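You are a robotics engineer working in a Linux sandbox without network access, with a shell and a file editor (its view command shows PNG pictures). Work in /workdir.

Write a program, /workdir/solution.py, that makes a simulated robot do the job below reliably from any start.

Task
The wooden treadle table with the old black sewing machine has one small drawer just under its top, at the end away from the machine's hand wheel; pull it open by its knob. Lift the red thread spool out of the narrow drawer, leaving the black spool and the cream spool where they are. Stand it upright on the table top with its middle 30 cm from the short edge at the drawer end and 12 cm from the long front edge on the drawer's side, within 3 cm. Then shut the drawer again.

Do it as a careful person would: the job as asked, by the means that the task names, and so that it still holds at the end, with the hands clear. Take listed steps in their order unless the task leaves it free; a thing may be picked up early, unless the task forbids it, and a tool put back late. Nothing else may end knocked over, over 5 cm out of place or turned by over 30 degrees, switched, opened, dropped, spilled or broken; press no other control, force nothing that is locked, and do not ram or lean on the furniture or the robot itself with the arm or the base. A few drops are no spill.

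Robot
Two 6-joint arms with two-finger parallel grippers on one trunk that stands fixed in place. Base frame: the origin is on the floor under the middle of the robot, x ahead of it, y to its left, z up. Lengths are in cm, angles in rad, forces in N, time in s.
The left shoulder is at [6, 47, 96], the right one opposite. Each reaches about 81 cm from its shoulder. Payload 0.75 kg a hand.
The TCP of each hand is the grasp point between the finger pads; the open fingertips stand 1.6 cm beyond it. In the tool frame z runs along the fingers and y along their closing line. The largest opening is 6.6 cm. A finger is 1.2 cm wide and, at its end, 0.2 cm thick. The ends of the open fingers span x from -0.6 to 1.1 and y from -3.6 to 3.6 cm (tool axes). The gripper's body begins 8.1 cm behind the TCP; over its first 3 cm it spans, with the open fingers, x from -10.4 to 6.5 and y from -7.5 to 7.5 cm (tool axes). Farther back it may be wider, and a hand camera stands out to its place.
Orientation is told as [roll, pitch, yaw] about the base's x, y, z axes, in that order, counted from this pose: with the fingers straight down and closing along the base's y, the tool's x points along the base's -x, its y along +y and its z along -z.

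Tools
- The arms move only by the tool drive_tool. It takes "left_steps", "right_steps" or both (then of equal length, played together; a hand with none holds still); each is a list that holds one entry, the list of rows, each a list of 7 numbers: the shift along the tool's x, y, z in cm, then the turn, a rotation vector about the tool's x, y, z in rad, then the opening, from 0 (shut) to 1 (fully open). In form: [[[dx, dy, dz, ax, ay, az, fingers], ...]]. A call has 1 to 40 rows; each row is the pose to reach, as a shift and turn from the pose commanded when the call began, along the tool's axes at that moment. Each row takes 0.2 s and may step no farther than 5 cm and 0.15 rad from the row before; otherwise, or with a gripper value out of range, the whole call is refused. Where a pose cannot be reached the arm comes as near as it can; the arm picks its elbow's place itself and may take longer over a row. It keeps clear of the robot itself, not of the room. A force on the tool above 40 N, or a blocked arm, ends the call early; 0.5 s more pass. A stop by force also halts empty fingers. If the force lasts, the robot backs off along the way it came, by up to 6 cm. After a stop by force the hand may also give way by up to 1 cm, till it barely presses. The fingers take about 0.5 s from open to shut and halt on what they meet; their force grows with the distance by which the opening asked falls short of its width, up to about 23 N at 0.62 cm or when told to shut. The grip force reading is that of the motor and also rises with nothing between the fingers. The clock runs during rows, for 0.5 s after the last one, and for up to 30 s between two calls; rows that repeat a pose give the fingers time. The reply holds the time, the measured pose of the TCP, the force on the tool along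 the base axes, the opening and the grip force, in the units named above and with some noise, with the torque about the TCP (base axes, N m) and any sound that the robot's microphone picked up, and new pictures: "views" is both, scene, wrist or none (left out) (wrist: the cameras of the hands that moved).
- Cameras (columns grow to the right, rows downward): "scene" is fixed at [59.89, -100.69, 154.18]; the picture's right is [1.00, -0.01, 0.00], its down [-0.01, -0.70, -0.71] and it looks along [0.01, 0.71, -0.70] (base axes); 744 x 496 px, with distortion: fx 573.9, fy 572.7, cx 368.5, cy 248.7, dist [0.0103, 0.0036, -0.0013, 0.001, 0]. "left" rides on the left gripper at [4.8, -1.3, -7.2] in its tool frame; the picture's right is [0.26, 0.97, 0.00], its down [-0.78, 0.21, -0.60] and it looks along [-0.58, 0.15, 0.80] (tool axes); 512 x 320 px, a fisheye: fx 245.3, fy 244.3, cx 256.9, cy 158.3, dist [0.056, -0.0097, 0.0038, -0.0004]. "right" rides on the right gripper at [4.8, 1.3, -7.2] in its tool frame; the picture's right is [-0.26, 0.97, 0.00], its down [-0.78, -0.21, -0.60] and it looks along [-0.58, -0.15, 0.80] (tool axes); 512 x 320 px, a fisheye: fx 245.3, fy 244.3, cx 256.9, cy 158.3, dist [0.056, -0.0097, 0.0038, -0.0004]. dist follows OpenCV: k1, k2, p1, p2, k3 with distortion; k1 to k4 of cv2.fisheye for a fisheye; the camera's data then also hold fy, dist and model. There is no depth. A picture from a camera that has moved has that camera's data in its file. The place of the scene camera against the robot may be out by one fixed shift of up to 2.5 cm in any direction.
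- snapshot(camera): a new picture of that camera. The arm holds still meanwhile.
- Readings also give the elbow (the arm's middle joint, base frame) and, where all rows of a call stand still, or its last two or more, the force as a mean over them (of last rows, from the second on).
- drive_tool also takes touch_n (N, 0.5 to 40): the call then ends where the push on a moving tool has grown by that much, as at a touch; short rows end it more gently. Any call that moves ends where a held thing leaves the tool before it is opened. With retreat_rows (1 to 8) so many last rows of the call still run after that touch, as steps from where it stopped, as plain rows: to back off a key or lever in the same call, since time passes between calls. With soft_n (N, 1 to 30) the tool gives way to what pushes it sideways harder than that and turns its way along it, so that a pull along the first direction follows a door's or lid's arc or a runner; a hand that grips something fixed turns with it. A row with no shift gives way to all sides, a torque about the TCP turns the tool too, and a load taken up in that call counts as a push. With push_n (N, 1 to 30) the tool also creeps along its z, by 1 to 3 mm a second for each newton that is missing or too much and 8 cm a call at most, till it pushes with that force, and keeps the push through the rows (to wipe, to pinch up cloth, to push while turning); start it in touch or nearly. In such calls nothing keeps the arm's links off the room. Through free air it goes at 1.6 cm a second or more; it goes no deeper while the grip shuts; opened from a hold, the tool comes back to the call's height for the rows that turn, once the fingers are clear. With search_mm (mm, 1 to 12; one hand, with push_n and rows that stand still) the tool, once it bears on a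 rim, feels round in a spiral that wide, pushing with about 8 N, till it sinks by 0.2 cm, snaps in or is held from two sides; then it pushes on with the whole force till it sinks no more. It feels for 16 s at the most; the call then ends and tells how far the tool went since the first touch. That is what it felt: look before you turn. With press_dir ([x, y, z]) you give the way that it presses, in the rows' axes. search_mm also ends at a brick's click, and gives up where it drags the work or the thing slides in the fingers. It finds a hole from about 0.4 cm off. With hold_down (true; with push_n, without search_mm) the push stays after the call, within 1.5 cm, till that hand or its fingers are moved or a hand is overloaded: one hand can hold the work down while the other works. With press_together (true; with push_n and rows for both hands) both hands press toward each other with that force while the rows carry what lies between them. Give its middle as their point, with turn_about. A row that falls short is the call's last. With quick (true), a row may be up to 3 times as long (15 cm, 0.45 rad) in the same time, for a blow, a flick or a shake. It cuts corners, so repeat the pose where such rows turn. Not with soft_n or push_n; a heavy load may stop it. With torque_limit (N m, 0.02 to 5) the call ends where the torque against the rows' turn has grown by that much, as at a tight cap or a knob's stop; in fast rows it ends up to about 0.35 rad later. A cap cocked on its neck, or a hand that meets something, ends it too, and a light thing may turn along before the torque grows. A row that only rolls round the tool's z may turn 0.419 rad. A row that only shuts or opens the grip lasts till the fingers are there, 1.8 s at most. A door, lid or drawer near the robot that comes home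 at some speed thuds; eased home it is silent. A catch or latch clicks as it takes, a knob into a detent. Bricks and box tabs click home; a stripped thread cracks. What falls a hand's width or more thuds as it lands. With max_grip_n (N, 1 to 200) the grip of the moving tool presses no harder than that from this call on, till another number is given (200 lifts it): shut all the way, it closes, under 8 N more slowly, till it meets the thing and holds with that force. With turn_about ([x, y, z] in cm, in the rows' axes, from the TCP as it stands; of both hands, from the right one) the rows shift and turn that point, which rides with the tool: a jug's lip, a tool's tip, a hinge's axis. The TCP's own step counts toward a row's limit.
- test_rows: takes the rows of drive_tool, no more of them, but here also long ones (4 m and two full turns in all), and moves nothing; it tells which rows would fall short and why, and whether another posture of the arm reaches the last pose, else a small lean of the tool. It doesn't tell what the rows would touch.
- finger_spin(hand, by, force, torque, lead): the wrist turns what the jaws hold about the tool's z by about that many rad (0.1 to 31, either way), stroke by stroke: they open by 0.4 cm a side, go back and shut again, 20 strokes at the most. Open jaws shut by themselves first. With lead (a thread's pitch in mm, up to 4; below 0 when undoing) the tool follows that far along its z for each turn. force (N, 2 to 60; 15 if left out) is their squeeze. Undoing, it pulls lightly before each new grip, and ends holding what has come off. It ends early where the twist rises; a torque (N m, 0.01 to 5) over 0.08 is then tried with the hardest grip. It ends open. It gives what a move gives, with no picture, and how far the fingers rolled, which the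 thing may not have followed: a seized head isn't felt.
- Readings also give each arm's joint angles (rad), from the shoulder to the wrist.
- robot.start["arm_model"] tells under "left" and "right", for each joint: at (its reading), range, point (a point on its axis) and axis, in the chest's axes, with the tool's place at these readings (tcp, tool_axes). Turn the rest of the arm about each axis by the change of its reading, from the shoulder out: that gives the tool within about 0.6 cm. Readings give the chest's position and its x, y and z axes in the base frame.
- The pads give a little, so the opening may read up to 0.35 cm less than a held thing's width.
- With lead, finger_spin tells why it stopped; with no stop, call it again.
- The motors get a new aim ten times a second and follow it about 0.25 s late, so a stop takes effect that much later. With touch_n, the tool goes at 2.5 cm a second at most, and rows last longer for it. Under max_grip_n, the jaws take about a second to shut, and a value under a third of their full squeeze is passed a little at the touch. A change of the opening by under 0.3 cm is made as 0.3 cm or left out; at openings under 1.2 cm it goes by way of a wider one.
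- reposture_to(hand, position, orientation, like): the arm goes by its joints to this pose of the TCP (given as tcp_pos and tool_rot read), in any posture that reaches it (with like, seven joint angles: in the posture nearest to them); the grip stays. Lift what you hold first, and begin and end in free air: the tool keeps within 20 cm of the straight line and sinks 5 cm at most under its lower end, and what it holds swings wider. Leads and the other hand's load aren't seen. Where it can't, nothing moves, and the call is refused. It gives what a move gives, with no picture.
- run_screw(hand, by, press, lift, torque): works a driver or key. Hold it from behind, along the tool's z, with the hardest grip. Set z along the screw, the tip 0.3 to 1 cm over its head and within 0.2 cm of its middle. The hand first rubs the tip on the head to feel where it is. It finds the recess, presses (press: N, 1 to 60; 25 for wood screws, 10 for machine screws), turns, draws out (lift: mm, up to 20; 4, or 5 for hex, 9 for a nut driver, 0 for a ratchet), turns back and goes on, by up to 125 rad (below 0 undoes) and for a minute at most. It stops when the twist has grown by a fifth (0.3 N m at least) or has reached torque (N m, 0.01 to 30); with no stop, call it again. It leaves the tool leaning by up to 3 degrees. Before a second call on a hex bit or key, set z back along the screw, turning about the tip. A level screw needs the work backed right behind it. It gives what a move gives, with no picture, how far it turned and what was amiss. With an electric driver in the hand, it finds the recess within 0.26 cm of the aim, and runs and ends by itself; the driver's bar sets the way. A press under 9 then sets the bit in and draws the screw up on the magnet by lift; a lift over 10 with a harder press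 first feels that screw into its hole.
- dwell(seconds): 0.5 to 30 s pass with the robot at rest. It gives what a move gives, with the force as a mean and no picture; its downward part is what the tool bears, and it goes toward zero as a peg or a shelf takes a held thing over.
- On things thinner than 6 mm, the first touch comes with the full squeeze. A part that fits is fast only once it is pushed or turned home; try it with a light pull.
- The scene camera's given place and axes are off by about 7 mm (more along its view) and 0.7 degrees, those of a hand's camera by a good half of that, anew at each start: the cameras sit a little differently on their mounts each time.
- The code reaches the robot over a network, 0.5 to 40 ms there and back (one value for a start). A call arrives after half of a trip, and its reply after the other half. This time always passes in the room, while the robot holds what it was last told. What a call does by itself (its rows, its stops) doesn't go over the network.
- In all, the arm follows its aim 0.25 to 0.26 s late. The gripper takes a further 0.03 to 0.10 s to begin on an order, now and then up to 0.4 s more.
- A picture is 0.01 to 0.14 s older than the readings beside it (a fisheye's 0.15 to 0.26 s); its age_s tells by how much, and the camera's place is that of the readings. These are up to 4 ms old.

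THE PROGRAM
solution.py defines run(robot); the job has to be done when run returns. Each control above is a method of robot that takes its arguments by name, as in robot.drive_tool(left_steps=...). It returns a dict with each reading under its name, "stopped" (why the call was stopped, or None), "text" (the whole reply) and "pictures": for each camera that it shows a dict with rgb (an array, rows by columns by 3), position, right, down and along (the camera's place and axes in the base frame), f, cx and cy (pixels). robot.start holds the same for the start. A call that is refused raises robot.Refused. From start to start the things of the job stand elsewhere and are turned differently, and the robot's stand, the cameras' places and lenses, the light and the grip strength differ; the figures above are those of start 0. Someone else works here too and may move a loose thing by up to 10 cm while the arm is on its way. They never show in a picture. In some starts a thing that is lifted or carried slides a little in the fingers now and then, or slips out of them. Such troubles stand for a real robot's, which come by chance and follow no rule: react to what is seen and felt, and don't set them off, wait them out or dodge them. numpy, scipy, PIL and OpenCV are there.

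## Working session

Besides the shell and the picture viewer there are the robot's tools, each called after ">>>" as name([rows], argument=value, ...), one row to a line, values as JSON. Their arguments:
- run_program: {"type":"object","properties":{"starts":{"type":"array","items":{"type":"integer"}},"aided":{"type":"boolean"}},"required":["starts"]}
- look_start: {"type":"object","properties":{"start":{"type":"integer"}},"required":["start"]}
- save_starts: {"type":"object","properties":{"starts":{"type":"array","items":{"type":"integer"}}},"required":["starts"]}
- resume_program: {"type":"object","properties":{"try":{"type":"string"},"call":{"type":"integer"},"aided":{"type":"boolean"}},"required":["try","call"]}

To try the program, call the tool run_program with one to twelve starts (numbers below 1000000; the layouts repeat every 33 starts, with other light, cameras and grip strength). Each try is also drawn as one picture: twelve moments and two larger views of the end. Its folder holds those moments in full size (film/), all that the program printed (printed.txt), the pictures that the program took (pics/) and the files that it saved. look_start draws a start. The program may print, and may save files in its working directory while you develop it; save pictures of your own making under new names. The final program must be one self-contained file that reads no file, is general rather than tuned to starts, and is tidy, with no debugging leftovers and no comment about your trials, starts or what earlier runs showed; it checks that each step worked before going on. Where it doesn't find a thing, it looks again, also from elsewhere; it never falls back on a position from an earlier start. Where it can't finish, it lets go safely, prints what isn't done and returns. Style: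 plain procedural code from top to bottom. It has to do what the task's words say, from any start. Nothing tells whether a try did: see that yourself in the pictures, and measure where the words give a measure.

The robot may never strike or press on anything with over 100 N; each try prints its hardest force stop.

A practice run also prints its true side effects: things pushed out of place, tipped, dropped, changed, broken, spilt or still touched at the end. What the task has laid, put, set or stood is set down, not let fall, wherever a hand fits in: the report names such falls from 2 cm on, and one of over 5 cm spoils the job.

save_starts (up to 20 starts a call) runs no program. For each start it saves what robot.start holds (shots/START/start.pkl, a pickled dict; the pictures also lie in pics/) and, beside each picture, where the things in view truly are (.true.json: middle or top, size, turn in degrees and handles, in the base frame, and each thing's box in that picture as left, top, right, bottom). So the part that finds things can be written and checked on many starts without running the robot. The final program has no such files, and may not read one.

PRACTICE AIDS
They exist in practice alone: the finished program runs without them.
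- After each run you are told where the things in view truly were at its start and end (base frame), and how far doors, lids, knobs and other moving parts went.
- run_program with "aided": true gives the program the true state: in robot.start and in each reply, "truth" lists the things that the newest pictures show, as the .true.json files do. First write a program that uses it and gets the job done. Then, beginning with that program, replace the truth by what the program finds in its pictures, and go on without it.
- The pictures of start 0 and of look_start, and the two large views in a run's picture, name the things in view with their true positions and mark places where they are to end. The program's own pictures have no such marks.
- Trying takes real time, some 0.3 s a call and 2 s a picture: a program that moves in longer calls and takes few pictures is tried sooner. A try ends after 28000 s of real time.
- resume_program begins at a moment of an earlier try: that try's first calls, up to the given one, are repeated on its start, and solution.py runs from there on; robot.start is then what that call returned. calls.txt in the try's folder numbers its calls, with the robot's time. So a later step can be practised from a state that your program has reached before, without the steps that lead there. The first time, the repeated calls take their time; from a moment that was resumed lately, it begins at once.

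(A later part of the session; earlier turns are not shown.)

```bash
cd /workdir && ls && cat geo.py kin.py col.py mot.py mk.sh dev.py
```

```text
ba.pkl
col.py
dev.py
exp1.py
exp2.py
exp3.py
exp4.py
exp5.py
fing.py
geo.py
kin.py
m0.png
m1.png
m2.png
mk.sh
mont.py
mot.py
pics
pnp.py
pnp2.py
runs
shots
show.py
solution.py
start0
t1.py
t2.py
t3.py
t4.py
t5.py
t6.py
vis0.py
z.png
z2.png
import numpy as np, cv2
from scipy.spatial.transform import Rotation as Rot
R0=np.diag([-1.,1.,-1.])
def rot_of(rpy): return Rot.from_euler('xyz',rpy).as_matrix()@R0
def rpy_of(R): return Rot.from_matrix(R@R0).as_euler('xyz')
def rv(v): return Rot.from_rotvec(v).as_matrix()
def unit(v):
    v=np.asarray(v,float); return v/np.linalg.norm(v,axis=-1,keepdims=True)
def cam_axes(pic): return np.array([pic['right'],pic['down'],pic['along']],float).T
def pix(pic,c):
    c=np.atleast_2d(c); k=pic['dist']
    if pic['model']=='fisheye':
        r=np.hypot(c[:,0],c[:,1])+1e-12; t=np.arctan2(r,c[:,2]); t2=t*t
        d=t*(1+t2*(k[0]+t2*(k[1]+t2*(k[2]+t2*k[3]))))/r
        x,y=c[:,0]*d,c[:,1]*d
    else:
        a,b=c[:,0]/c[:,2],c[:,1]/c[:,2]; r2=a*a+b*b
        d=1+r2*(k[0]+r2*(k[1]+r2*k[4]))
        x=a*d+2*k[2]*a*b+k[3]*(r2+2*a*a); y=b*d+k[2]*(r2+2*b*b)+2*k[3]*a*b
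    return np.stack([pic['cx']+pic['f']*x,pic['cy']+pic['fy']*y],1)
def project(pic,P): return pix(pic,(np.atleast_2d(P)-pic['position'])@cam_axes(pic))
def rays_cam(pic,uv):
    uv=np.atleast_2d(uv).astype(float); k=pic['dist']
    x=(uv[:,0]-pic['cx'])/pic['f']; y=(uv[:,1]-pic['cy'])/pic['fy']
    if pic['model']=='fisheye':
        d=np.hypot(x,y)+1e-12; t=d.copy()
        for _ in range(12):
            t2=t*t; t=d/(1+t2*(k[0]+t2*(k[1]+t2*(k[2]+t2*k[3]))))
        s=np.sin(t)/d
        return np.stack([x*s,y*s,np.cos(t)],1)
    p=cv2.undistortPoints(np.stack([x,y],1)[:,None],np.eye(3),np.asarray(k,float))[:,0]
    return unit(np.c_[p,np.ones(len(p))])
def rays(pic,uv): return rays_cam(pic,uv)@cam_axes(pic).T
def on_z(pic,uv,z):
    d=rays(pic,uv); o=np.asarray(pic['position'])
    return o+d*((z-o[2])/d[:,2])[:,None]
from geo import *
SH={'left':np.array([6,47,96.]),'right':np.array([6,-47,96.])}
L1,L2,L3=30.58,30.0,20.0
def ik(hand,p,R):
    W=p-L3*R[:,2]; d=W-SH[hand]; D=np.linalg.norm(d)
    az=np.arctan2(d[1],d[0]); el=np.arctan2(d[2],np.hypot(d[0],d[1]))
    Dc=min(D,L1+L2-1e-3)
    a=np.arccos((L1**2+Dc**2-L2**2)/(2*L1*Dc)); b=np.arccos((L2**2+Dc**2-L1**2)/(2*L2*Dc))
    u=np.array([np.cos(az),np.sin(az),0]); side=np.array([-np.sin(az),np.cos(az),0]); up=np.array([0,0,1.])
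    f=np.cos(el-b)*u+np.sin(el-b)*up; dn=np.cross(side,f)
    z=R[:,2]
    q6=np.arccos(np.clip(z@f,-1,1)); q5=np.arctan2(-(z@side),z@dn)
    ax=unit(np.cross(f,z)); q7=np.arctan2(np.cross(ax,R[:,1])@z,ax@R[:,1])
    return dict(D=D,q=np.array([az,np.pi/2-el-a-0.197,0,a+b+0.197,q5,q6,q7]),elbow=SH[hand]+L1*(np.cos(el+a)*u+np.sin(el+a)*up),W=W)
def tool(yaw,pitch=0,roll=0):
    "fingers lean by pitch toward the heading yaw, by roll toward the left of it"
    return rv([0,0,yaw])@rv([roll,0,0])@rv([0,-pitch,0])@R0
if __name__=='__main__':
    print(ik('right',np.array([42.04,-26.69,100.33]),rot_of([-0.007,0.009,0.001])))
    print(ik('left',np.array([34.76,6.48,97.8]),rot_of([0.01,0.007,0.0])))
    r=np.radians
    for pitch in (15,25,35):
      for pull in (0,10,20):
        p=np.array([45.7,.9,68.4])+pull*np.array([-.94,-.342,0])
        k=ik('right',p,tool(r(20),r(pitch),r(10))); print(pitch,pull,k['D'].round(1),k['q'].round(2),k['W'].round(1))
def block(x,y,z,step=1.0):
    ax=[np.linspace(a,b,max(2,int(np.ceil(abs(b-a)/step))+1)) for a,b in (x,y,z)]
    g=np.stack(np.meshgrid(*ax,indexing='ij'),-1)
    m=np.ones(g.shape[:3],bool); m[1:-1,1:-1,1:-1]=False
    return g[m]
FZ=np.array([-7.2,-5.5,-4.5,-3.5,-2.4,1.6])
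FIN=np.array([[-2.2,2.2,0.8,2.85],[-2.75,2.65,0.65,2.85],[-2.75,2.6,0.55,2.8],[-2.35,1.85,0.45,2.6],[-1.95,1.6,0.35,2.15],[-0.35,0.8,0.0,0.2]])
def finger():
    P=[]
    for z in np.arange(1.6,-7.3,-0.4):
        a,b,c,d=[np.interp(z,FZ,FIN[:,i]) for i in range(4)]
        P+=[(x,y,z) for x in np.linspace(a,b,5) for y in (c,d)]+[(x,(c+d)/2,z) for x in (a,b)]
    return np.array(P)
FINGER=finger()
def body(hand):
    s=1 if hand=='right' else -1
    return np.vstack([block((-2.1,2.1),(-7.6,7.6),(-9.9,-7.2)),block((-4.4,1),(-2.3,2.3),(-13,-8.3),1.5),block((-10.6,-4.5),(-2.3,2.3),(-13.5,-9.2),1.5),
      block((3.7,6.5),(s*1.5-1.4,s*1.5+1.4),(-9.3,-6.4)),block((-2.8,2.8),(-2.8,2.8),(-22,-10),2.0)])
BODY={h:body(h) for h in ('left','right')}
def hand_points(hand,w):
    a=FINGER+[0,w/2,0]
    return np.vstack([a,a*[1,-1,1],BODY[hand]])
def box_gap(P,lo,hi):
    q=np.maximum(np.asarray(lo)-P,P-np.asarray(hi))
    return np.linalg.norm(np.maximum(q,0),axis=-1)+np.minimum(q.max(-1),0)
PLATFORM=([-25,-60.5,78],[18.5,60.5,83.6])
import pickle
VERB=False; CMD={}; LAST={}; GRIP={'left':1.0,'right':1.0}; LOG=[]
def pose(r,hand): return np.array(r[hand+'_tcp_pos'],float),rot_of(r[hand+'_tool_rot'])
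def begin(robot):
    LAST['r']=robot.start
    for h in ('left','right'): CMD[h]=pose(robot.start,h)
def move(robot,hand,p=None,R=None,grip=None,step=3.0,turn=0.12,hold=0,tag='',**kw):
    p0,Ra=CMD[hand]
    p=p0 if p is None else np.asarray(p,float); R=Ra if R is None else R
    if grip is not None: GRIP[hand]=grip
    d=Ra.T@(p-p0); w=Rot.from_matrix(Ra.T@R).as_rotvec()
    n=int(max(1,np.ceil(np.linalg.norm(d)/step),np.ceil(np.linalg.norm(w)/turn)))
    n=min(n,40-hold)
    rows=[[*map(float,d*(i+1)/n),*map(float,w*(i+1)/n),float(GRIP[hand])] for i in range(n)]
    rows+=[rows[-1]]*hold
    r=robot.drive_tool(**{hand+'_steps':[rows]},**kw)
    LAST['r']=r
    pm,Rm=pose(r,hand)
    if VERB: print('##',tag,hand,'t',r['t'],'cmd',p.round(2),'err',(pm-p).round(2),'rot',np.degrees(Rot.from_matrix(Rm@R.T).as_rotvec()).round(1),'F',r[hand+'_ft_force'],'w',r[hand+'_gripper_width'],r[hand+'_grasp_force'],'stop',r['stopped'])
    CMD[hand]=(pm,Rm) if r['stopped'] else (p,R)
    LOG.append((tag,hand,p,R,r))
    return r
def dump():
    pickle.dump(LOG,open('log.pkl','wb'))
#!/bin/bash
( cat geo.py; sed -e '/^from geo/d' -e '/^if __name__/,$d' kin.py; cat col.py mot.py; for f in "$@"; do cat $f; done ) > solution.py
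import pickle,json
from geo import *
def truth_frame(things):
    top=[t for t in things if t['name']=='treadle table top'][0]
    yaw=np.radians(top['yaw']+90); Rt=rv([0,0,yaw])
    return np.array(top['top'])+Rt@[-22,38,0],Rt
def start_frame(i):
    i%=33
    th=[]
    for c in ['scene','left','right']: th+=json.load(open(f'shots/{i}/pics/000_{c}.true.json'))['things']
    return truth_frame(th)
def box_edges(lo,hi):
    E=[]
    for a in range(3):
        b,c=[i for i in range(3) if i!=a]
        for s in (lo[b],hi[b]):
            for t in (lo[c],hi[c]):
                p=np.zeros(3);q=np.zeros(3);p[a]=lo[a];q[a]=hi[a];p[b]=q[b]=s;p[c]=q[c]=t;E.append((p,q))
    return E
def big(pic,S=3,gamma=0.7):
    im=cv2.resize(pic['rgb'][...,::-1],None,fx=S,fy=S,interpolation=cv2.INTER_CUBIC)
    return (255*(im/255.)**gamma).astype('u1')
def draw(im,pic,P,S,col=(0,255,0)):
    for u in project(pic,P):
        if abs(u).max()<3000: cv2.circle(im,(int(round((u[0]+.5)*S-.5)),int(round((u[1]+.5)*S-.5))),1,col,-1)
def seg(p,q,n=40): return np.linspace(p,q,n)
```

```bash
cd /workdir && cat vis0.py t4.py t5.py exp3.py mont.py
```

```text
from dev import *
from scipy.optimize import least_squares
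def channels(pic):
    if 'light' not in pic:
        rgb=cv2.GaussianBlur(pic['rgb'].astype(np.float32),(0,0),0.6)
        pic['light']=np.sqrt(rgb.mean(2)+4)*8
        pic['warm']=rgb[...,0]-rgb[...,2]
    return pic
def sample(img,uv):
    sh=uv.shape[:-1]; m=uv.reshape(sh[0],-1,2).astype(np.float32)
    return cv2.remap(img,m[...,0],m[...,1],cv2.INTER_LINEAR,borderMode=cv2.BORDER_REPLICATE).reshape(sh+img.shape[2:])
def seek(img,uv,n,reach):
    s=np.arange(-reach-2,reach+2.01,0.5); t=n[:,::-1]*[1,-1]
    prof=sum(sample(img,(uv+k*t)[:,None]+s[:,None]*n[:,None]) for k in (-1.5,0,1.5))/3
    g=prof[:,6:]-prof[:,:-6]; s=s[3:-3]
    i=1+np.argmax((g*np.exp(-0.5*(s/reach)**2))[:,1:-1],1); j=np.arange(len(uv))
    for _ in range(2): i=np.clip(i+(g[j,i+1]>g[j,i])-1*(g[j,i-1]>g[j,i]),1,len(s)-2)
    a,b,c=g[j,i-1],g[j,i],g[j,i+1]
    return s[i]+0.25*np.clip((a-c)/np.minimum(a-2*b+c,-1e-6),-2,2),b
def normals(f,P,T,S):
    uv=f(P); t=unit(f(P+0.05*T)-uv); n=t[:,::-1]*[1,-1]
    return uv,n*np.sign(np.sum(n*(f(P+0.05*S)-uv),1))[:,None]
MOUNT={h:(np.array([4.82,s*1.29,-7.28]),np.array([[-s*0.256,0.967,0],[-0.776,-s*0.205,-0.596],[-0.577,-s*0.153,0.802]]).T) for h,s in (('left',-1),('right',1))}
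for h in MOUNT: MOUNT[h]=(MOUNT[h][0],Rot.from_matrix(MOUNT[h][1]).as_matrix())
def moved(view,x): return view[0]+x[:3],rv(x[3:6])@view[1]
def seen(pic,view,P): return pix(pic,(P-view[0])@view[1])
from vis0 import *
# xa xb y0 | inner edge dx dy | outer edge dx dy, start y
F0=np.array([-0.3,0.8,0.0,-0.39,0.05,0.2,0.5,0.1])
def fedges(F,w):
    P=[];T=[];S=[]
    for s in (-1,1):
        a=np.array([F[0],s*(w/2+F[2]),1.6]); b=np.array([F[1],s*(w/2+F[2]),1.6]); b2=np.array([F[1],s*(w/2+F[7]),1.6])
        da=np.array([F[3],s*F[4],-1]); db=np.array([F[5],s*F[6],-1])
        for k in np.linspace(.2,.8,6): P.append(a+k*(b-a));T.append(unit(b-a));S.append([0,-s*.5,1])
        for k in np.linspace(.3,3,12): P.append(a+k*da);T.append(unit(da));S.append([-1,-s,0])
        for k in np.linspace(.3,3,12): P.append(b2+k*db);T.append(unit(db));S.append([1,s,1])
    return np.array(P),np.array(T),np.array(S,float)
def fit(pic,hand,w,F,x=None):
    channels(pic); P,T,S=fedges(F,w)
    if x is None:
        best=[]
        uv,n=normals(lambda Q:seen(pic,MOUNT[hand],Q),P,T,S)
        sh=np.stack(np.meshgrid(np.arange(-30,31,2.),np.arange(-30,31,2.)),-1).reshape(-1,1,2)
        sc=np.clip(sample(pic['light'],uv+sh+4*n)-sample(pic['light'],uv+sh-4*n),-10,25).sum(1)
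        d=sh[np.argmax(sc),0]; x=np.r_[-MOUNT[hand][1]@[d[0],d[1],0]*9/245,0,0,0]
    for reach in (8,5,3,3):
        uv,n=normals(lambda Q:seen(pic,moved(MOUNT[hand],x),Q),P,T,S)
        o,g=seek(pic['light'],uv,n,reach); tg=uv+o[:,None]*n; wt=np.clip(g/20,0,1)*(g>5)
        f=lambda x:np.r_[wt*np.sum((seen(pic,moved(MOUNT[hand],x),P)-tg)*n,1)/0.7,x[:3]/0.25,x[3:]/0.005]
        s=least_squares(f,x,loss='soft_l1'); x=s.x
    return x,tg,n,wt,np.sqrt(np.mean(s.fun[:-6]**2))*.7
D=[]
for i in range(33):
    s=pickle.load(open(f'shots/{i}/start.pkl','rb'))
    for h in ('left','right'): D.append((s['pictures'][h],h,6.6))
F=F0.copy(); X=[None]*len(D)
for it in range(5):
    R=[fit(*d,F,x) for d,x in zip(D,X)]; X=[r[0] for r in R]
    def g(z):
        P=fedges(z[:8],6.6)[0]; xs=z[8:].reshape(-1,6)
        return np.concatenate([np.r_[r[3]*np.sum((seen(d[0],moved(MOUNT[d[1]],x),P)-r[1])*r[2],1)/.7,x[:3]/.25,x[3:]/.005] for d,r,x in zip(D,R,xs)])
    sp=np.zeros((len(D)*66,8+6*len(D)),bool); sp[:,:8]=1
    for i in range(len(D)): sp[66*i:66*i+66,8+6*i:14+6*i]=1
    s=least_squares(g,np.r_[F,np.ravel(X)],jac_sparsity=sp,loss='soft_l1',x_scale='jac',max_nfev=30); F=s.x[:8]; X=list(s.x[8:].reshape(-1,6))
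    print(F.round(3),np.median([r[4] for r in R]).round(2),np.max([r[4] for r in R]).round(2))
X=np.array(X); print(X[::2].mean(0).round(3),X[1::2].mean(0).round(3),X.std(0).round(3))
t=[]
for i in (0,1,4,9):
    im=big(D[i][0],2)[100:500,200:850].copy()
    for u in seen(D[i][0],moved(MOUNT[D[i][1]],X[i]),fedges(F,6.6)[0]): cv2.circle(im,(int(u[0]*2+1-200),int(u[1]*2+1-100)),1,(0,255,0),-1)
    t.append(im)
cv2.imwrite('z.png',np.vstack([np.hstack(t[:2]),np.hstack(t[2:])]))
from vis0 import *
import glob,sys
exec(open('col.py').read())
D0=dict(a=0.6,a2=0.3,th=1.8,lo=0.1,uf=1.9,t=1.0,hw=5.8,wb=-10.3,wt=-2.2,ow=5.1,wh=-4.0,wo=-9.8,vc=-11.4,iw=4.55,kf=-0.5,kb=0.5,kr=1.0)
def model(D,d,eye):
    E=[] # P,T,S,channel,name
    def add(p,q,n,S,ch,name):
        for P in np.linspace(p,q,n): E.append((P,unit(np.subtract(q,p)),S,ch,name))
    a=D['a']; vc=D['vc']; uf=D['uf']-d; ub=uf+D['t']
    add((a,-1.5,0),(a,-25,0),24,(1,0,0),0,'fe'); add((a,-27,0),(a,-74,0),16,(1,0,0),0,'fe')
    add((1.5,-a,0),(42,-a,0),28,(0,-1,0),0,'le'); add((44-a,-1.5,0),(44-a,-20,0),10,(-1,0,0),0,'be'); add((2,a-76,0),(42,a-76,0),12,(0,1,0),0,'re')
    if eye[0]<0: add((D['lo'],-1,-D['th']),(D['lo'],-4.5,-D['th']),6,(0,0,-1),1,'lo')
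    if eye[0]<0 and d>8: add((D['lo'],-7,-D['th']),(D['lo'],-16,-D['th']),8,(0,0,-1),1,'lo')
    def outline(lo,hi,ns,ch,sign,name):
        c=(np.array(lo)+hi)/2; B=np.array([lo,hi])
        for ax in range(3):
            if not ns[ax]: continue
            b,cc=[i for i in range(3) if i!=ax]
            for i in (0,1):
                for j in (0,1):
                    v1=(eye[b]-B[i,b])*(2*i-1)>0; v2=(eye[cc]-B[j,cc])*(2*j-1)>0
                    if v1!=v2:
                        p=np.zeros(3);p[b]=B[i,b];p[cc]=B[j,cc];q=p.copy();p[ax]=lo[ax]+.5;q[ax]=hi[ax]-.5
                        S=np.zeros(3);S[b]=1-2*i;S[cc]=1-2*j
                        add(p,q,ns[ax],S*sign,ch,name)
    outline((uf,vc-D['hw'],D['wb']),(ub,vc+D['hw'],D['wt']),(0,14,8),1,-1,'panel')
    if d>3: outline((ub,vc-D['ow'],D['wo']),(2.5,vc+D['ow'],D['wh']),(int(d),0,0),0,1,'box')
    return [np.array([e[i] for e in E]) for i in range(5)]
def hidden(eye,P,lo,hi):
    v=P-eye; v[abs(v)<1e-9]=1e-9
    a=(np.array(lo)-eye)/v; b=(np.array(hi)-eye)/v
    t0=np.minimum(a,b).max(1); t1=np.maximum(a,b).min(1)
    return (t0<t1)&(t1>0)&(t0<1-0.5/np.linalg.norm(v,axis=1))
def fmask(pic,hand,w):
    m=np.zeros(pic['rgb'].shape[:2],np.uint8)
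    for s in (-1,1):
        uv=seen(pic,MOUNT[hand],(FINGER+[0,w/2,0])*[1,s,1]); cv2.fillConvexPoly(m,cv2.convexHull(uv.astype(np.int32)),1)
    m[pic['rgb'].max(2)<3]=1
    return cv2.dilate(m,np.ones((21,21),np.uint8))
def fit(pic,view,d,D,reaches,x=None):
    channels(pic); x=np.zeros(6) if x is None else x
    eye=moved(view,x)[0]
    P,T,S,C,N=model(D,d,eye); vc=D['vc']; uf=D['uf']-d
    ok=~hidden(eye,P,(0.3,-76,-1.8),(43.7,-.3,-0.1))&~hidden(eye,P,(uf+.15,vc-D['hw']+.15,D['wb']+.15),(uf+D['t']-.15,vc+D['hw']-.15,D['wt']-.15))
    ok&=~hidden(eye,P,(uf+D['t']+.1,vc-D['ow']+.15,D['wo']+.15),(30-d,vc+D['ow']-.15,D['wh']-.15))
    for reach in reaches:
        uv,n=normals(lambda Q:seen(pic,moved(view,x),Q),P,T,S)
        k=ok&(uv[:,0]>8)&(uv[:,0]<504)&(uv[:,1]>4)&(uv[:,1]<316); k&=sample(pic['mask'].astype('f4'),uv)<.1
        if k.sum()<10: return None
        o=np.zeros(len(P));g=o.copy()
        for c,ch in enumerate(('warm','light')):
            m=k&(C==c)
            if m.any(): o[m],g[m]=seek(pic[ch],uv[m],n[m],reach)
        tg=uv+o[:,None]*n; wt=np.clip(g/20,0,1)*(g>6)*k
        f=lambda x:np.r_[wt*np.sum((seen(pic,moved(view,x),P)-tg)*n,1)/max(1,reach/5),x[:3]/1.0,x[3:]/0.05]
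        s=least_squares(f,x,loss='cauchy'); x=s.x
    return dict(x=x,tg=tg,n=n,wt=wt,eye=eye,r=s.fun[:-6],P=P,N=N)
def load(pats):
    out=[]
    for f in sum((sorted(glob.glob(p)) for p in pats),[]):
        st=int(f.split('start')[1].split('/')[0]); O,Rt=start_frame(st)
        for tag,hand,p,R,r in pickle.load(open(f,'rb')):
            if hand not in r.get('pictures',{}): continue
            pic=r['pictures'][hand]; dr=[t for t in r['truth'] if 'drawer' in t['name']]
            if not dr or tag in('pull','at','shut'): continue
            pic['mask']=fmask(pic,hand,r[hand+'_gripper_width'])
            out.append(dict(pic=pic,view=((pic['position']-O)@Rt,Rt.T@cam_axes(pic)),d=dr[0]['now'],name=f[5:-8]+' '+tag,hand=hand,r=r,st=st,sp=[(np.array(t['centre'])-O)@Rt for t in r['truth'] if 'spool' in t['name']]))
    return out
def show(V,R,idx,D):
    t=[]
    for i in idx:
        v=V[i];r=R[i];im=big(v['pic'],2)
        uv=seen(v['pic'],moved(v['view'],r['x']),model(D,v['d'],r['eye'])[0])
        for u,w,e in zip(uv,r['wt'],r['r']):
            if w>0: cv2.circle(im,(int(u[0]*2+1),int(u[1]*2+1)),2,(0,255,0) if abs(e)<1.2 else (0,0,255),-1)
        a=np.linspace(0,6.28,20)
        for s in v['sp']:
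            for u in seen(v['pic'],moved(v['view'],r['x']),s+np.c_[1.5*np.cos(a),1.5*np.sin(a),2.5+0*a]): cv2.circle(im,(int(u[0]*2+1),int(u[1]*2+1)),1,(255,0,0),-1)
        cv2.putText(im,v['name'],(10,630),0,.6,(255,255,0)); t.append(cv2.resize(im,(680,425),interpolation=cv2.INTER_AREA))
    cv2.imwrite('z.png',np.vstack([np.hstack(t[i:i+3]) for i in range(0,len(t),3)]))
if __name__=='__main__':
    V=load(['runs/003*/log.pkl','runs/005*/log.pkl','runs/006*/log.pkl']); D=dict(D0)
    R=[fit(v['pic'],v['view'],v['d'],D,(24,16,10,6,4)) for v in V]
    V,R=zip(*[(v,r) for v,r in zip(V,R) if r]); print(len(V))
    keys=['a','th','lo','uf','t','hw','wb','wt','ow','wh','wo','vc']
    for it in range(4):
        z0=np.array([D[k] for k in keys]); J=[]
        for v,r in zip(V,R):
            P=model(D,v['d'],r['eye'])[0]; J.append((P,[(model({**D,k:D[k]+1e-4},v['d'],r['eye'])[0]-P)/1e-4 for k in keys]))
        nk=len(keys)
        def g(z):
            xs=z[nk:].reshape(-1,6)
            return np.concatenate([np.r_[r['wt']*np.sum((seen(v['pic'],moved(v['view'],x),P+np.tensordot(z[:nk],dP,1))-r['tg'])*r['n'],1),x[:3]/1.,x[3:]/.05] for v,r,x,(P,dP) in zip(V,R,xs,J)]+[z[:nk]/1.0])
        ns=np.cumsum([0]+[len(r['wt'])+6 for r in R]); sp=np.zeros((ns[-1]+nk,nk+6*len(V)),bool); sp[:,:nk]=1
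        for i in range(len(V)): sp[ns[i]:ns[i+1],nk+6*i:nk+6+6*i]=1
        s=least_squares(g,np.r_[np.zeros(nk),np.ravel([r['x'] for r in R])],jac_sparsity=sp,loss='cauchy',x_scale='jac',max_nfev=25)
        D.update(zip(keys,(z0+s.x[:nk]).tolist())); print({k:round(D[k],2) for k in keys},round(s.cost))
        R=[fit(v['pic'],v['view'],v['d'],D,(8,5,3),x) for v,x in zip(V,s.x[nk:].reshape(-1,6))]
    pickle.dump((D,V,R),open('ba.pkl','wb'))
    show(V,R,[1,5,9,14,22,33,44,52,len(V)-10,len(V)-8,len(V)-4,len(V)-2],D)
KN=np.array([0,-11.45,-7.6]); r_=np.radians
def plan_pull(O,Rt):
    yaw=np.arctan2(Rt[1,0],Rt[0,0]); res=[]
    for hand in ('left','right'):
        HP=hand_points(hand,3.5)[::2]
        for p0 in (35,40):
          for p1 in (5,10,20):
            for roll in range(-20,21,5):
                gt=9;gp=9;D=0;s6=9;Q=[]
                for d in (0,8,16,23.):
                    R=tool(yaw,r_(np.interp(d,[4,20],[p0,p1])),r_(roll)); p=O+Rt@(KN-[d,0,0])
                    P=p+HP@R.T; k=ik(hand,p,R); Q.append(k['q'])
                    T=(P-O)@Rt
                    gt=min(gt,box_gap(T,[0,-76,-2],[44,0,0]).min(),box_gap(T,[2.7-d,-18,-12],[4-d,-5,-3]).min()); gp=min(gp,box_gap(P,*PLATFORM).min()); D=max(D,k['D']); s6=min(s6,k['q'][5])
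                Q=np.array(Q); lim=np.abs(Q[:,[4,6]]).max()
                sc=min((gt-0.0)/0.8,(gp-0.0)/2,(59.5-D)/2.5,(s6-0.1)/0.25,(2.9-lim)/0.5)-0.002*(p0-p1)
                res.append((sc,hand,p0,p1,roll))
    return max(res)
def run(robot):
    begin(robot)
    top=[t for t in robot.start['truth'] if 'top' in t['name']][0]
    yaw=r_(top['yaw']+90); Rt=rv([0,0,yaw]); O=np.array(top['top'])+Rt@[-22,38,0]
    W=lambda *a: O+Rt@np.array(a,float)
    sc,hand,p0,p1,roll=plan_pull(O,Rt); print(sc,hand,p0,p1,roll)
    other='left' if hand=='right' else 'right'; sg=1 if hand=='right' else -1
    f=Rt[:,0]; up=Rt[:,2]; K=W(*KN)
    move(robot,other,[32,sg*40,106],R0,tag='park')
    R=tool(yaw,r_(p0),r_(roll))
    try:
        r=move(robot,hand,W(-8,-14,22),tool(yaw,r_(10),r_(10*sg)),tag='look0',views='both')
        for s in (12,4):
            r=move(robot,hand,K-s*R[:,2],R,tag='look%d'%s,views='wrist')
        e=pose(r,hand)[0]-CMD[hand][0]
        r=move(robot,hand,K-e,R,grip=0.65,step=1,tag='at',views='wrist')
        r=move(robot,hand,grip=0,tag='shut')
        P=CMD[hand][0]
        r=move(robot,hand,P-4*f,step=0.5,tag='pull')
        R2=tool(yaw,r_(p1),r_(roll))
        r=move(robot,hand,P-20*f,R2,step=0.7,turn=0.05,tag='pull')
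        r=move(robot,hand,P-24.2*f,step=0.5,tag='pull',views='wrist')
        r=move(robot,hand,pose(r,hand)[0],tag='relax')
        r=move(robot,hand,grip=0.7,tag='open')
        r=move(robot,hand,CMD[hand][0]+9*up+1*f,tag='up')
        for u,z,pt in ((-14,6,20),(-9,3,10),(-8,12,0)):
            r=move(robot,hand,W(u,-11.45,z),tool(yaw,r_(pt),r_(10*sg)),grip=1,tag='in',views='wrist')
            for t in r['truth']:
                if 'spool' in t['name']: print('   spool',((np.array(t['centre'])-O)@Rt).round(1),t['yaw'],t['tilt'],t['size'])
                if 'drawer' in t['name']: print('   drawer',t['now'])
    finally: dump()
import sys,glob
from PIL import Image,ImageDraw
def mont(files,out,cols=3,scale=1.25):
    ims=[Image.open(f).convert('RGB') for f in files]
    w,h=int(512*scale),int(320*scale)
    W=Image.new('RGB',(w*cols,h*((len(ims)+cols-1)//cols)))
    for j,(im,f) in enumerate(zip(ims,files)):
        im=im.resize((w,h),Image.LANCZOS); ImageDraw.Draw(im).text((4,4),f.replace('runs/','').replace('pics/',''),fill=(0,255,255))
        W.paste(im,((j%cols)*w,(j//cols)*h))
    W.save(out)
if __name__=='__main__':
    mont(sys.argv[3:],'z.png',int(sys.argv[1]),float(sys.argv[2]))
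```

```bash
cd /workdir && ls runs/005_start4/pics runs/006_start11/pics | head -60; python3 mont.py 3 1.25 runs/005_start4/pics/*left.png
```

```text
runs/005_start4/pics:
000_left.json
000_left.png
000_right.json
000_right.png
000_scene.json
000_scene.png
002_left.json
002_left.png
002_scene.json
002_scene.png
003_left.json
003_left.png
004_left.json
004_left.png
005_left.json
005_left.png
011_left.json
011_left.png
016_left.json
016_left.png
017_left.json
017_left.png
018_left.json
018_left.png

runs/006_start11/pics:
020_left.json
020_left.png
021_left.json
021_left.png
023_left.json
023_left.png
024_left.json
024_left.png
025_left.json
025_left.png
026_left.json
026_left.png
028_left.json
028_left.png
029_left.json
029_left.png
030_left.json
030_left.png
032_left.json
032_left.png
033_left.json
033_left.png
034_left.json
034_left.png
```

View /workdir/z.png

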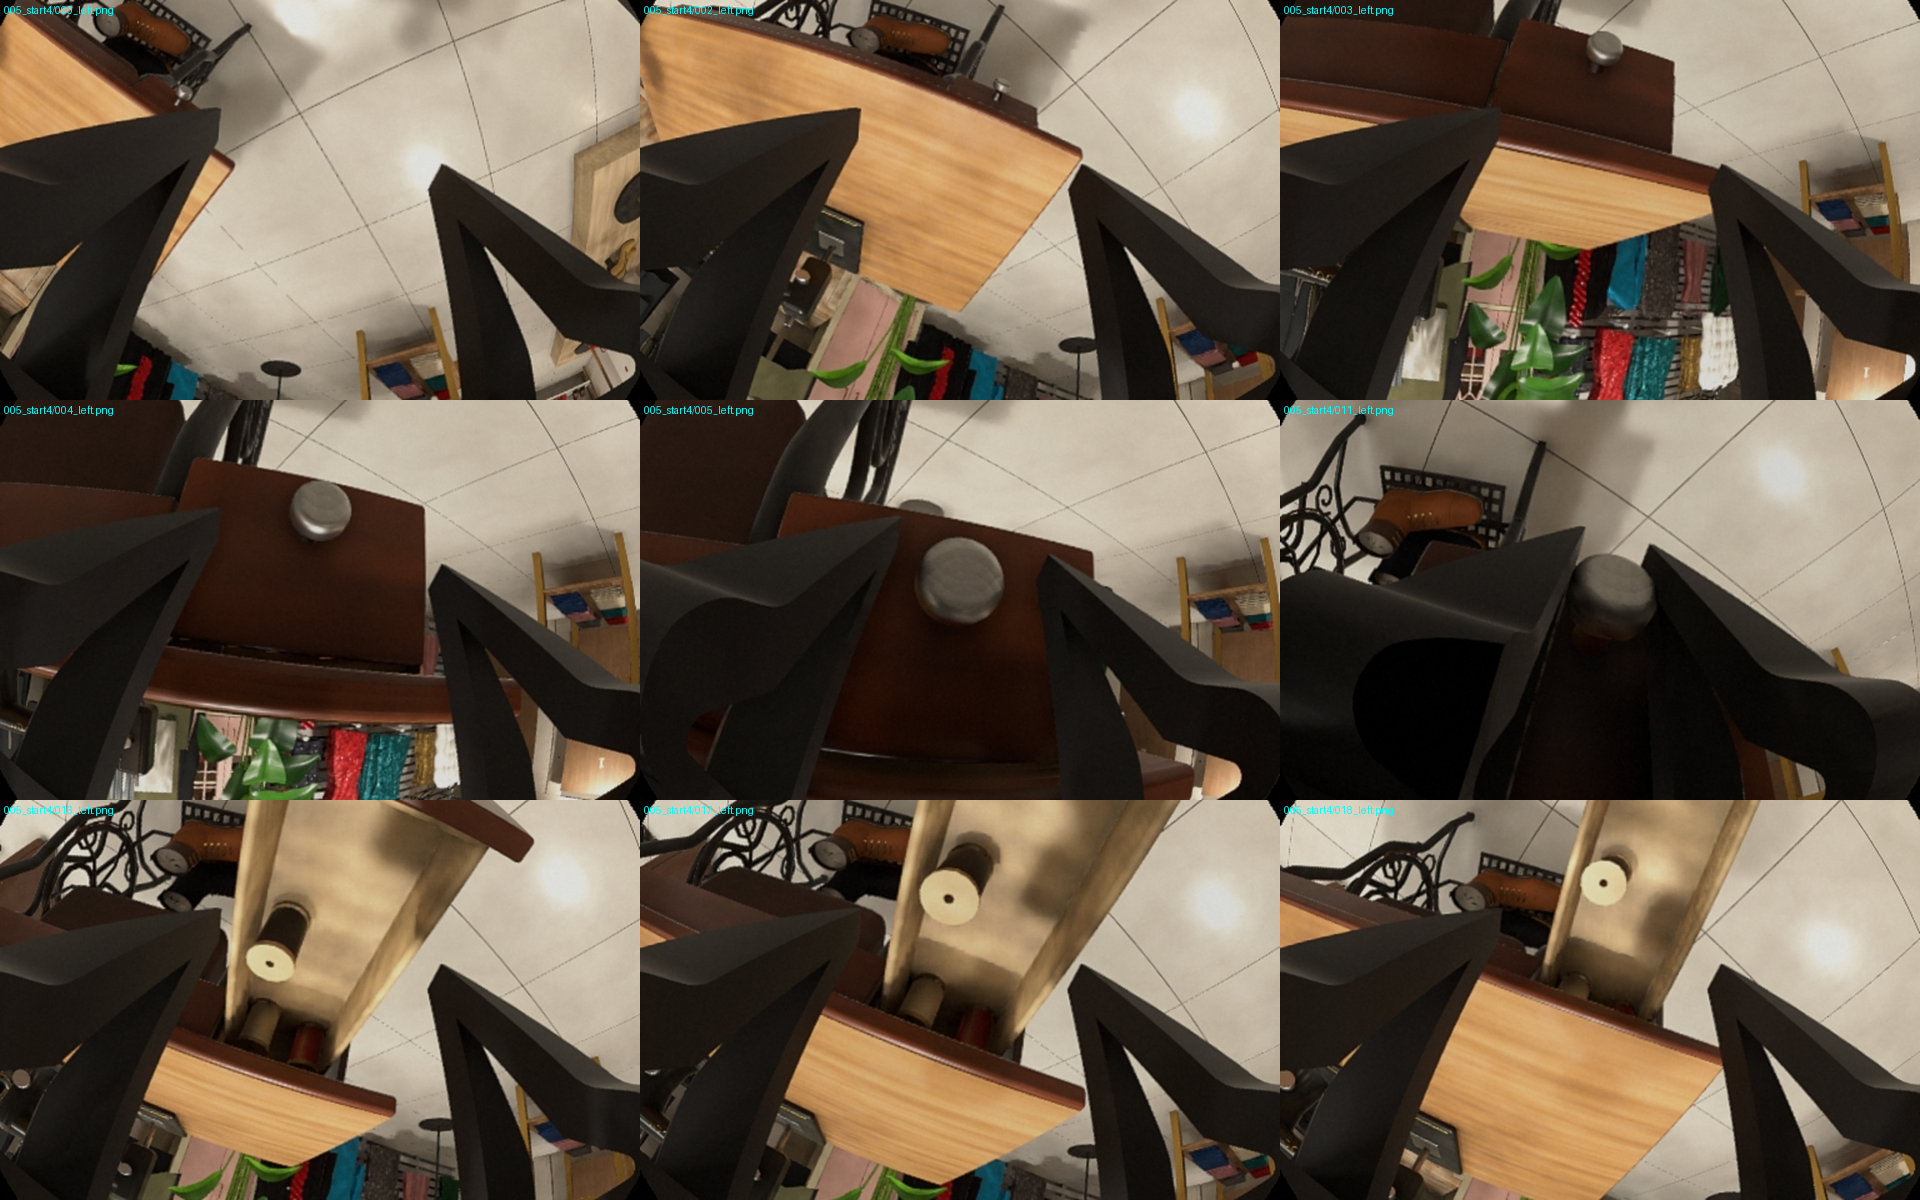

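View /workdir/start0/pics/000_scene.png

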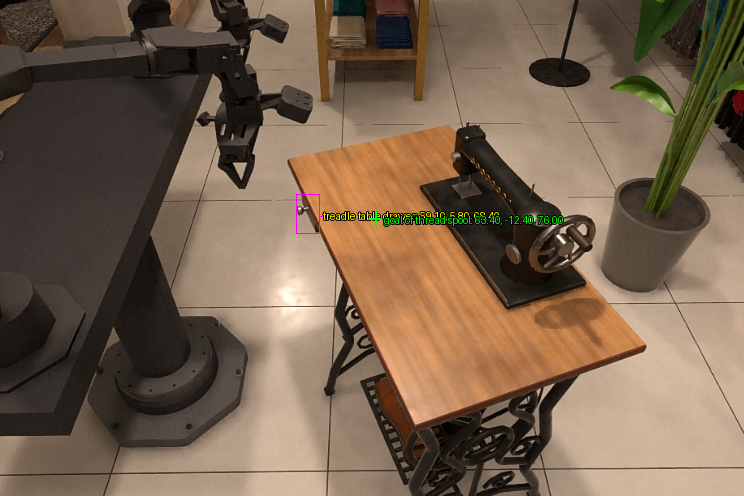

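```bash
cd /workdir && python3 mont.py 6 0.62 $(for i in 0 1 2 4 6 8 9 11 13 14 15 18 20 21 23 25 27 29 30 31 32 3 5 7; do echo shots/$i/pics/000_scene.png; done)
```

```text
(no output)
```

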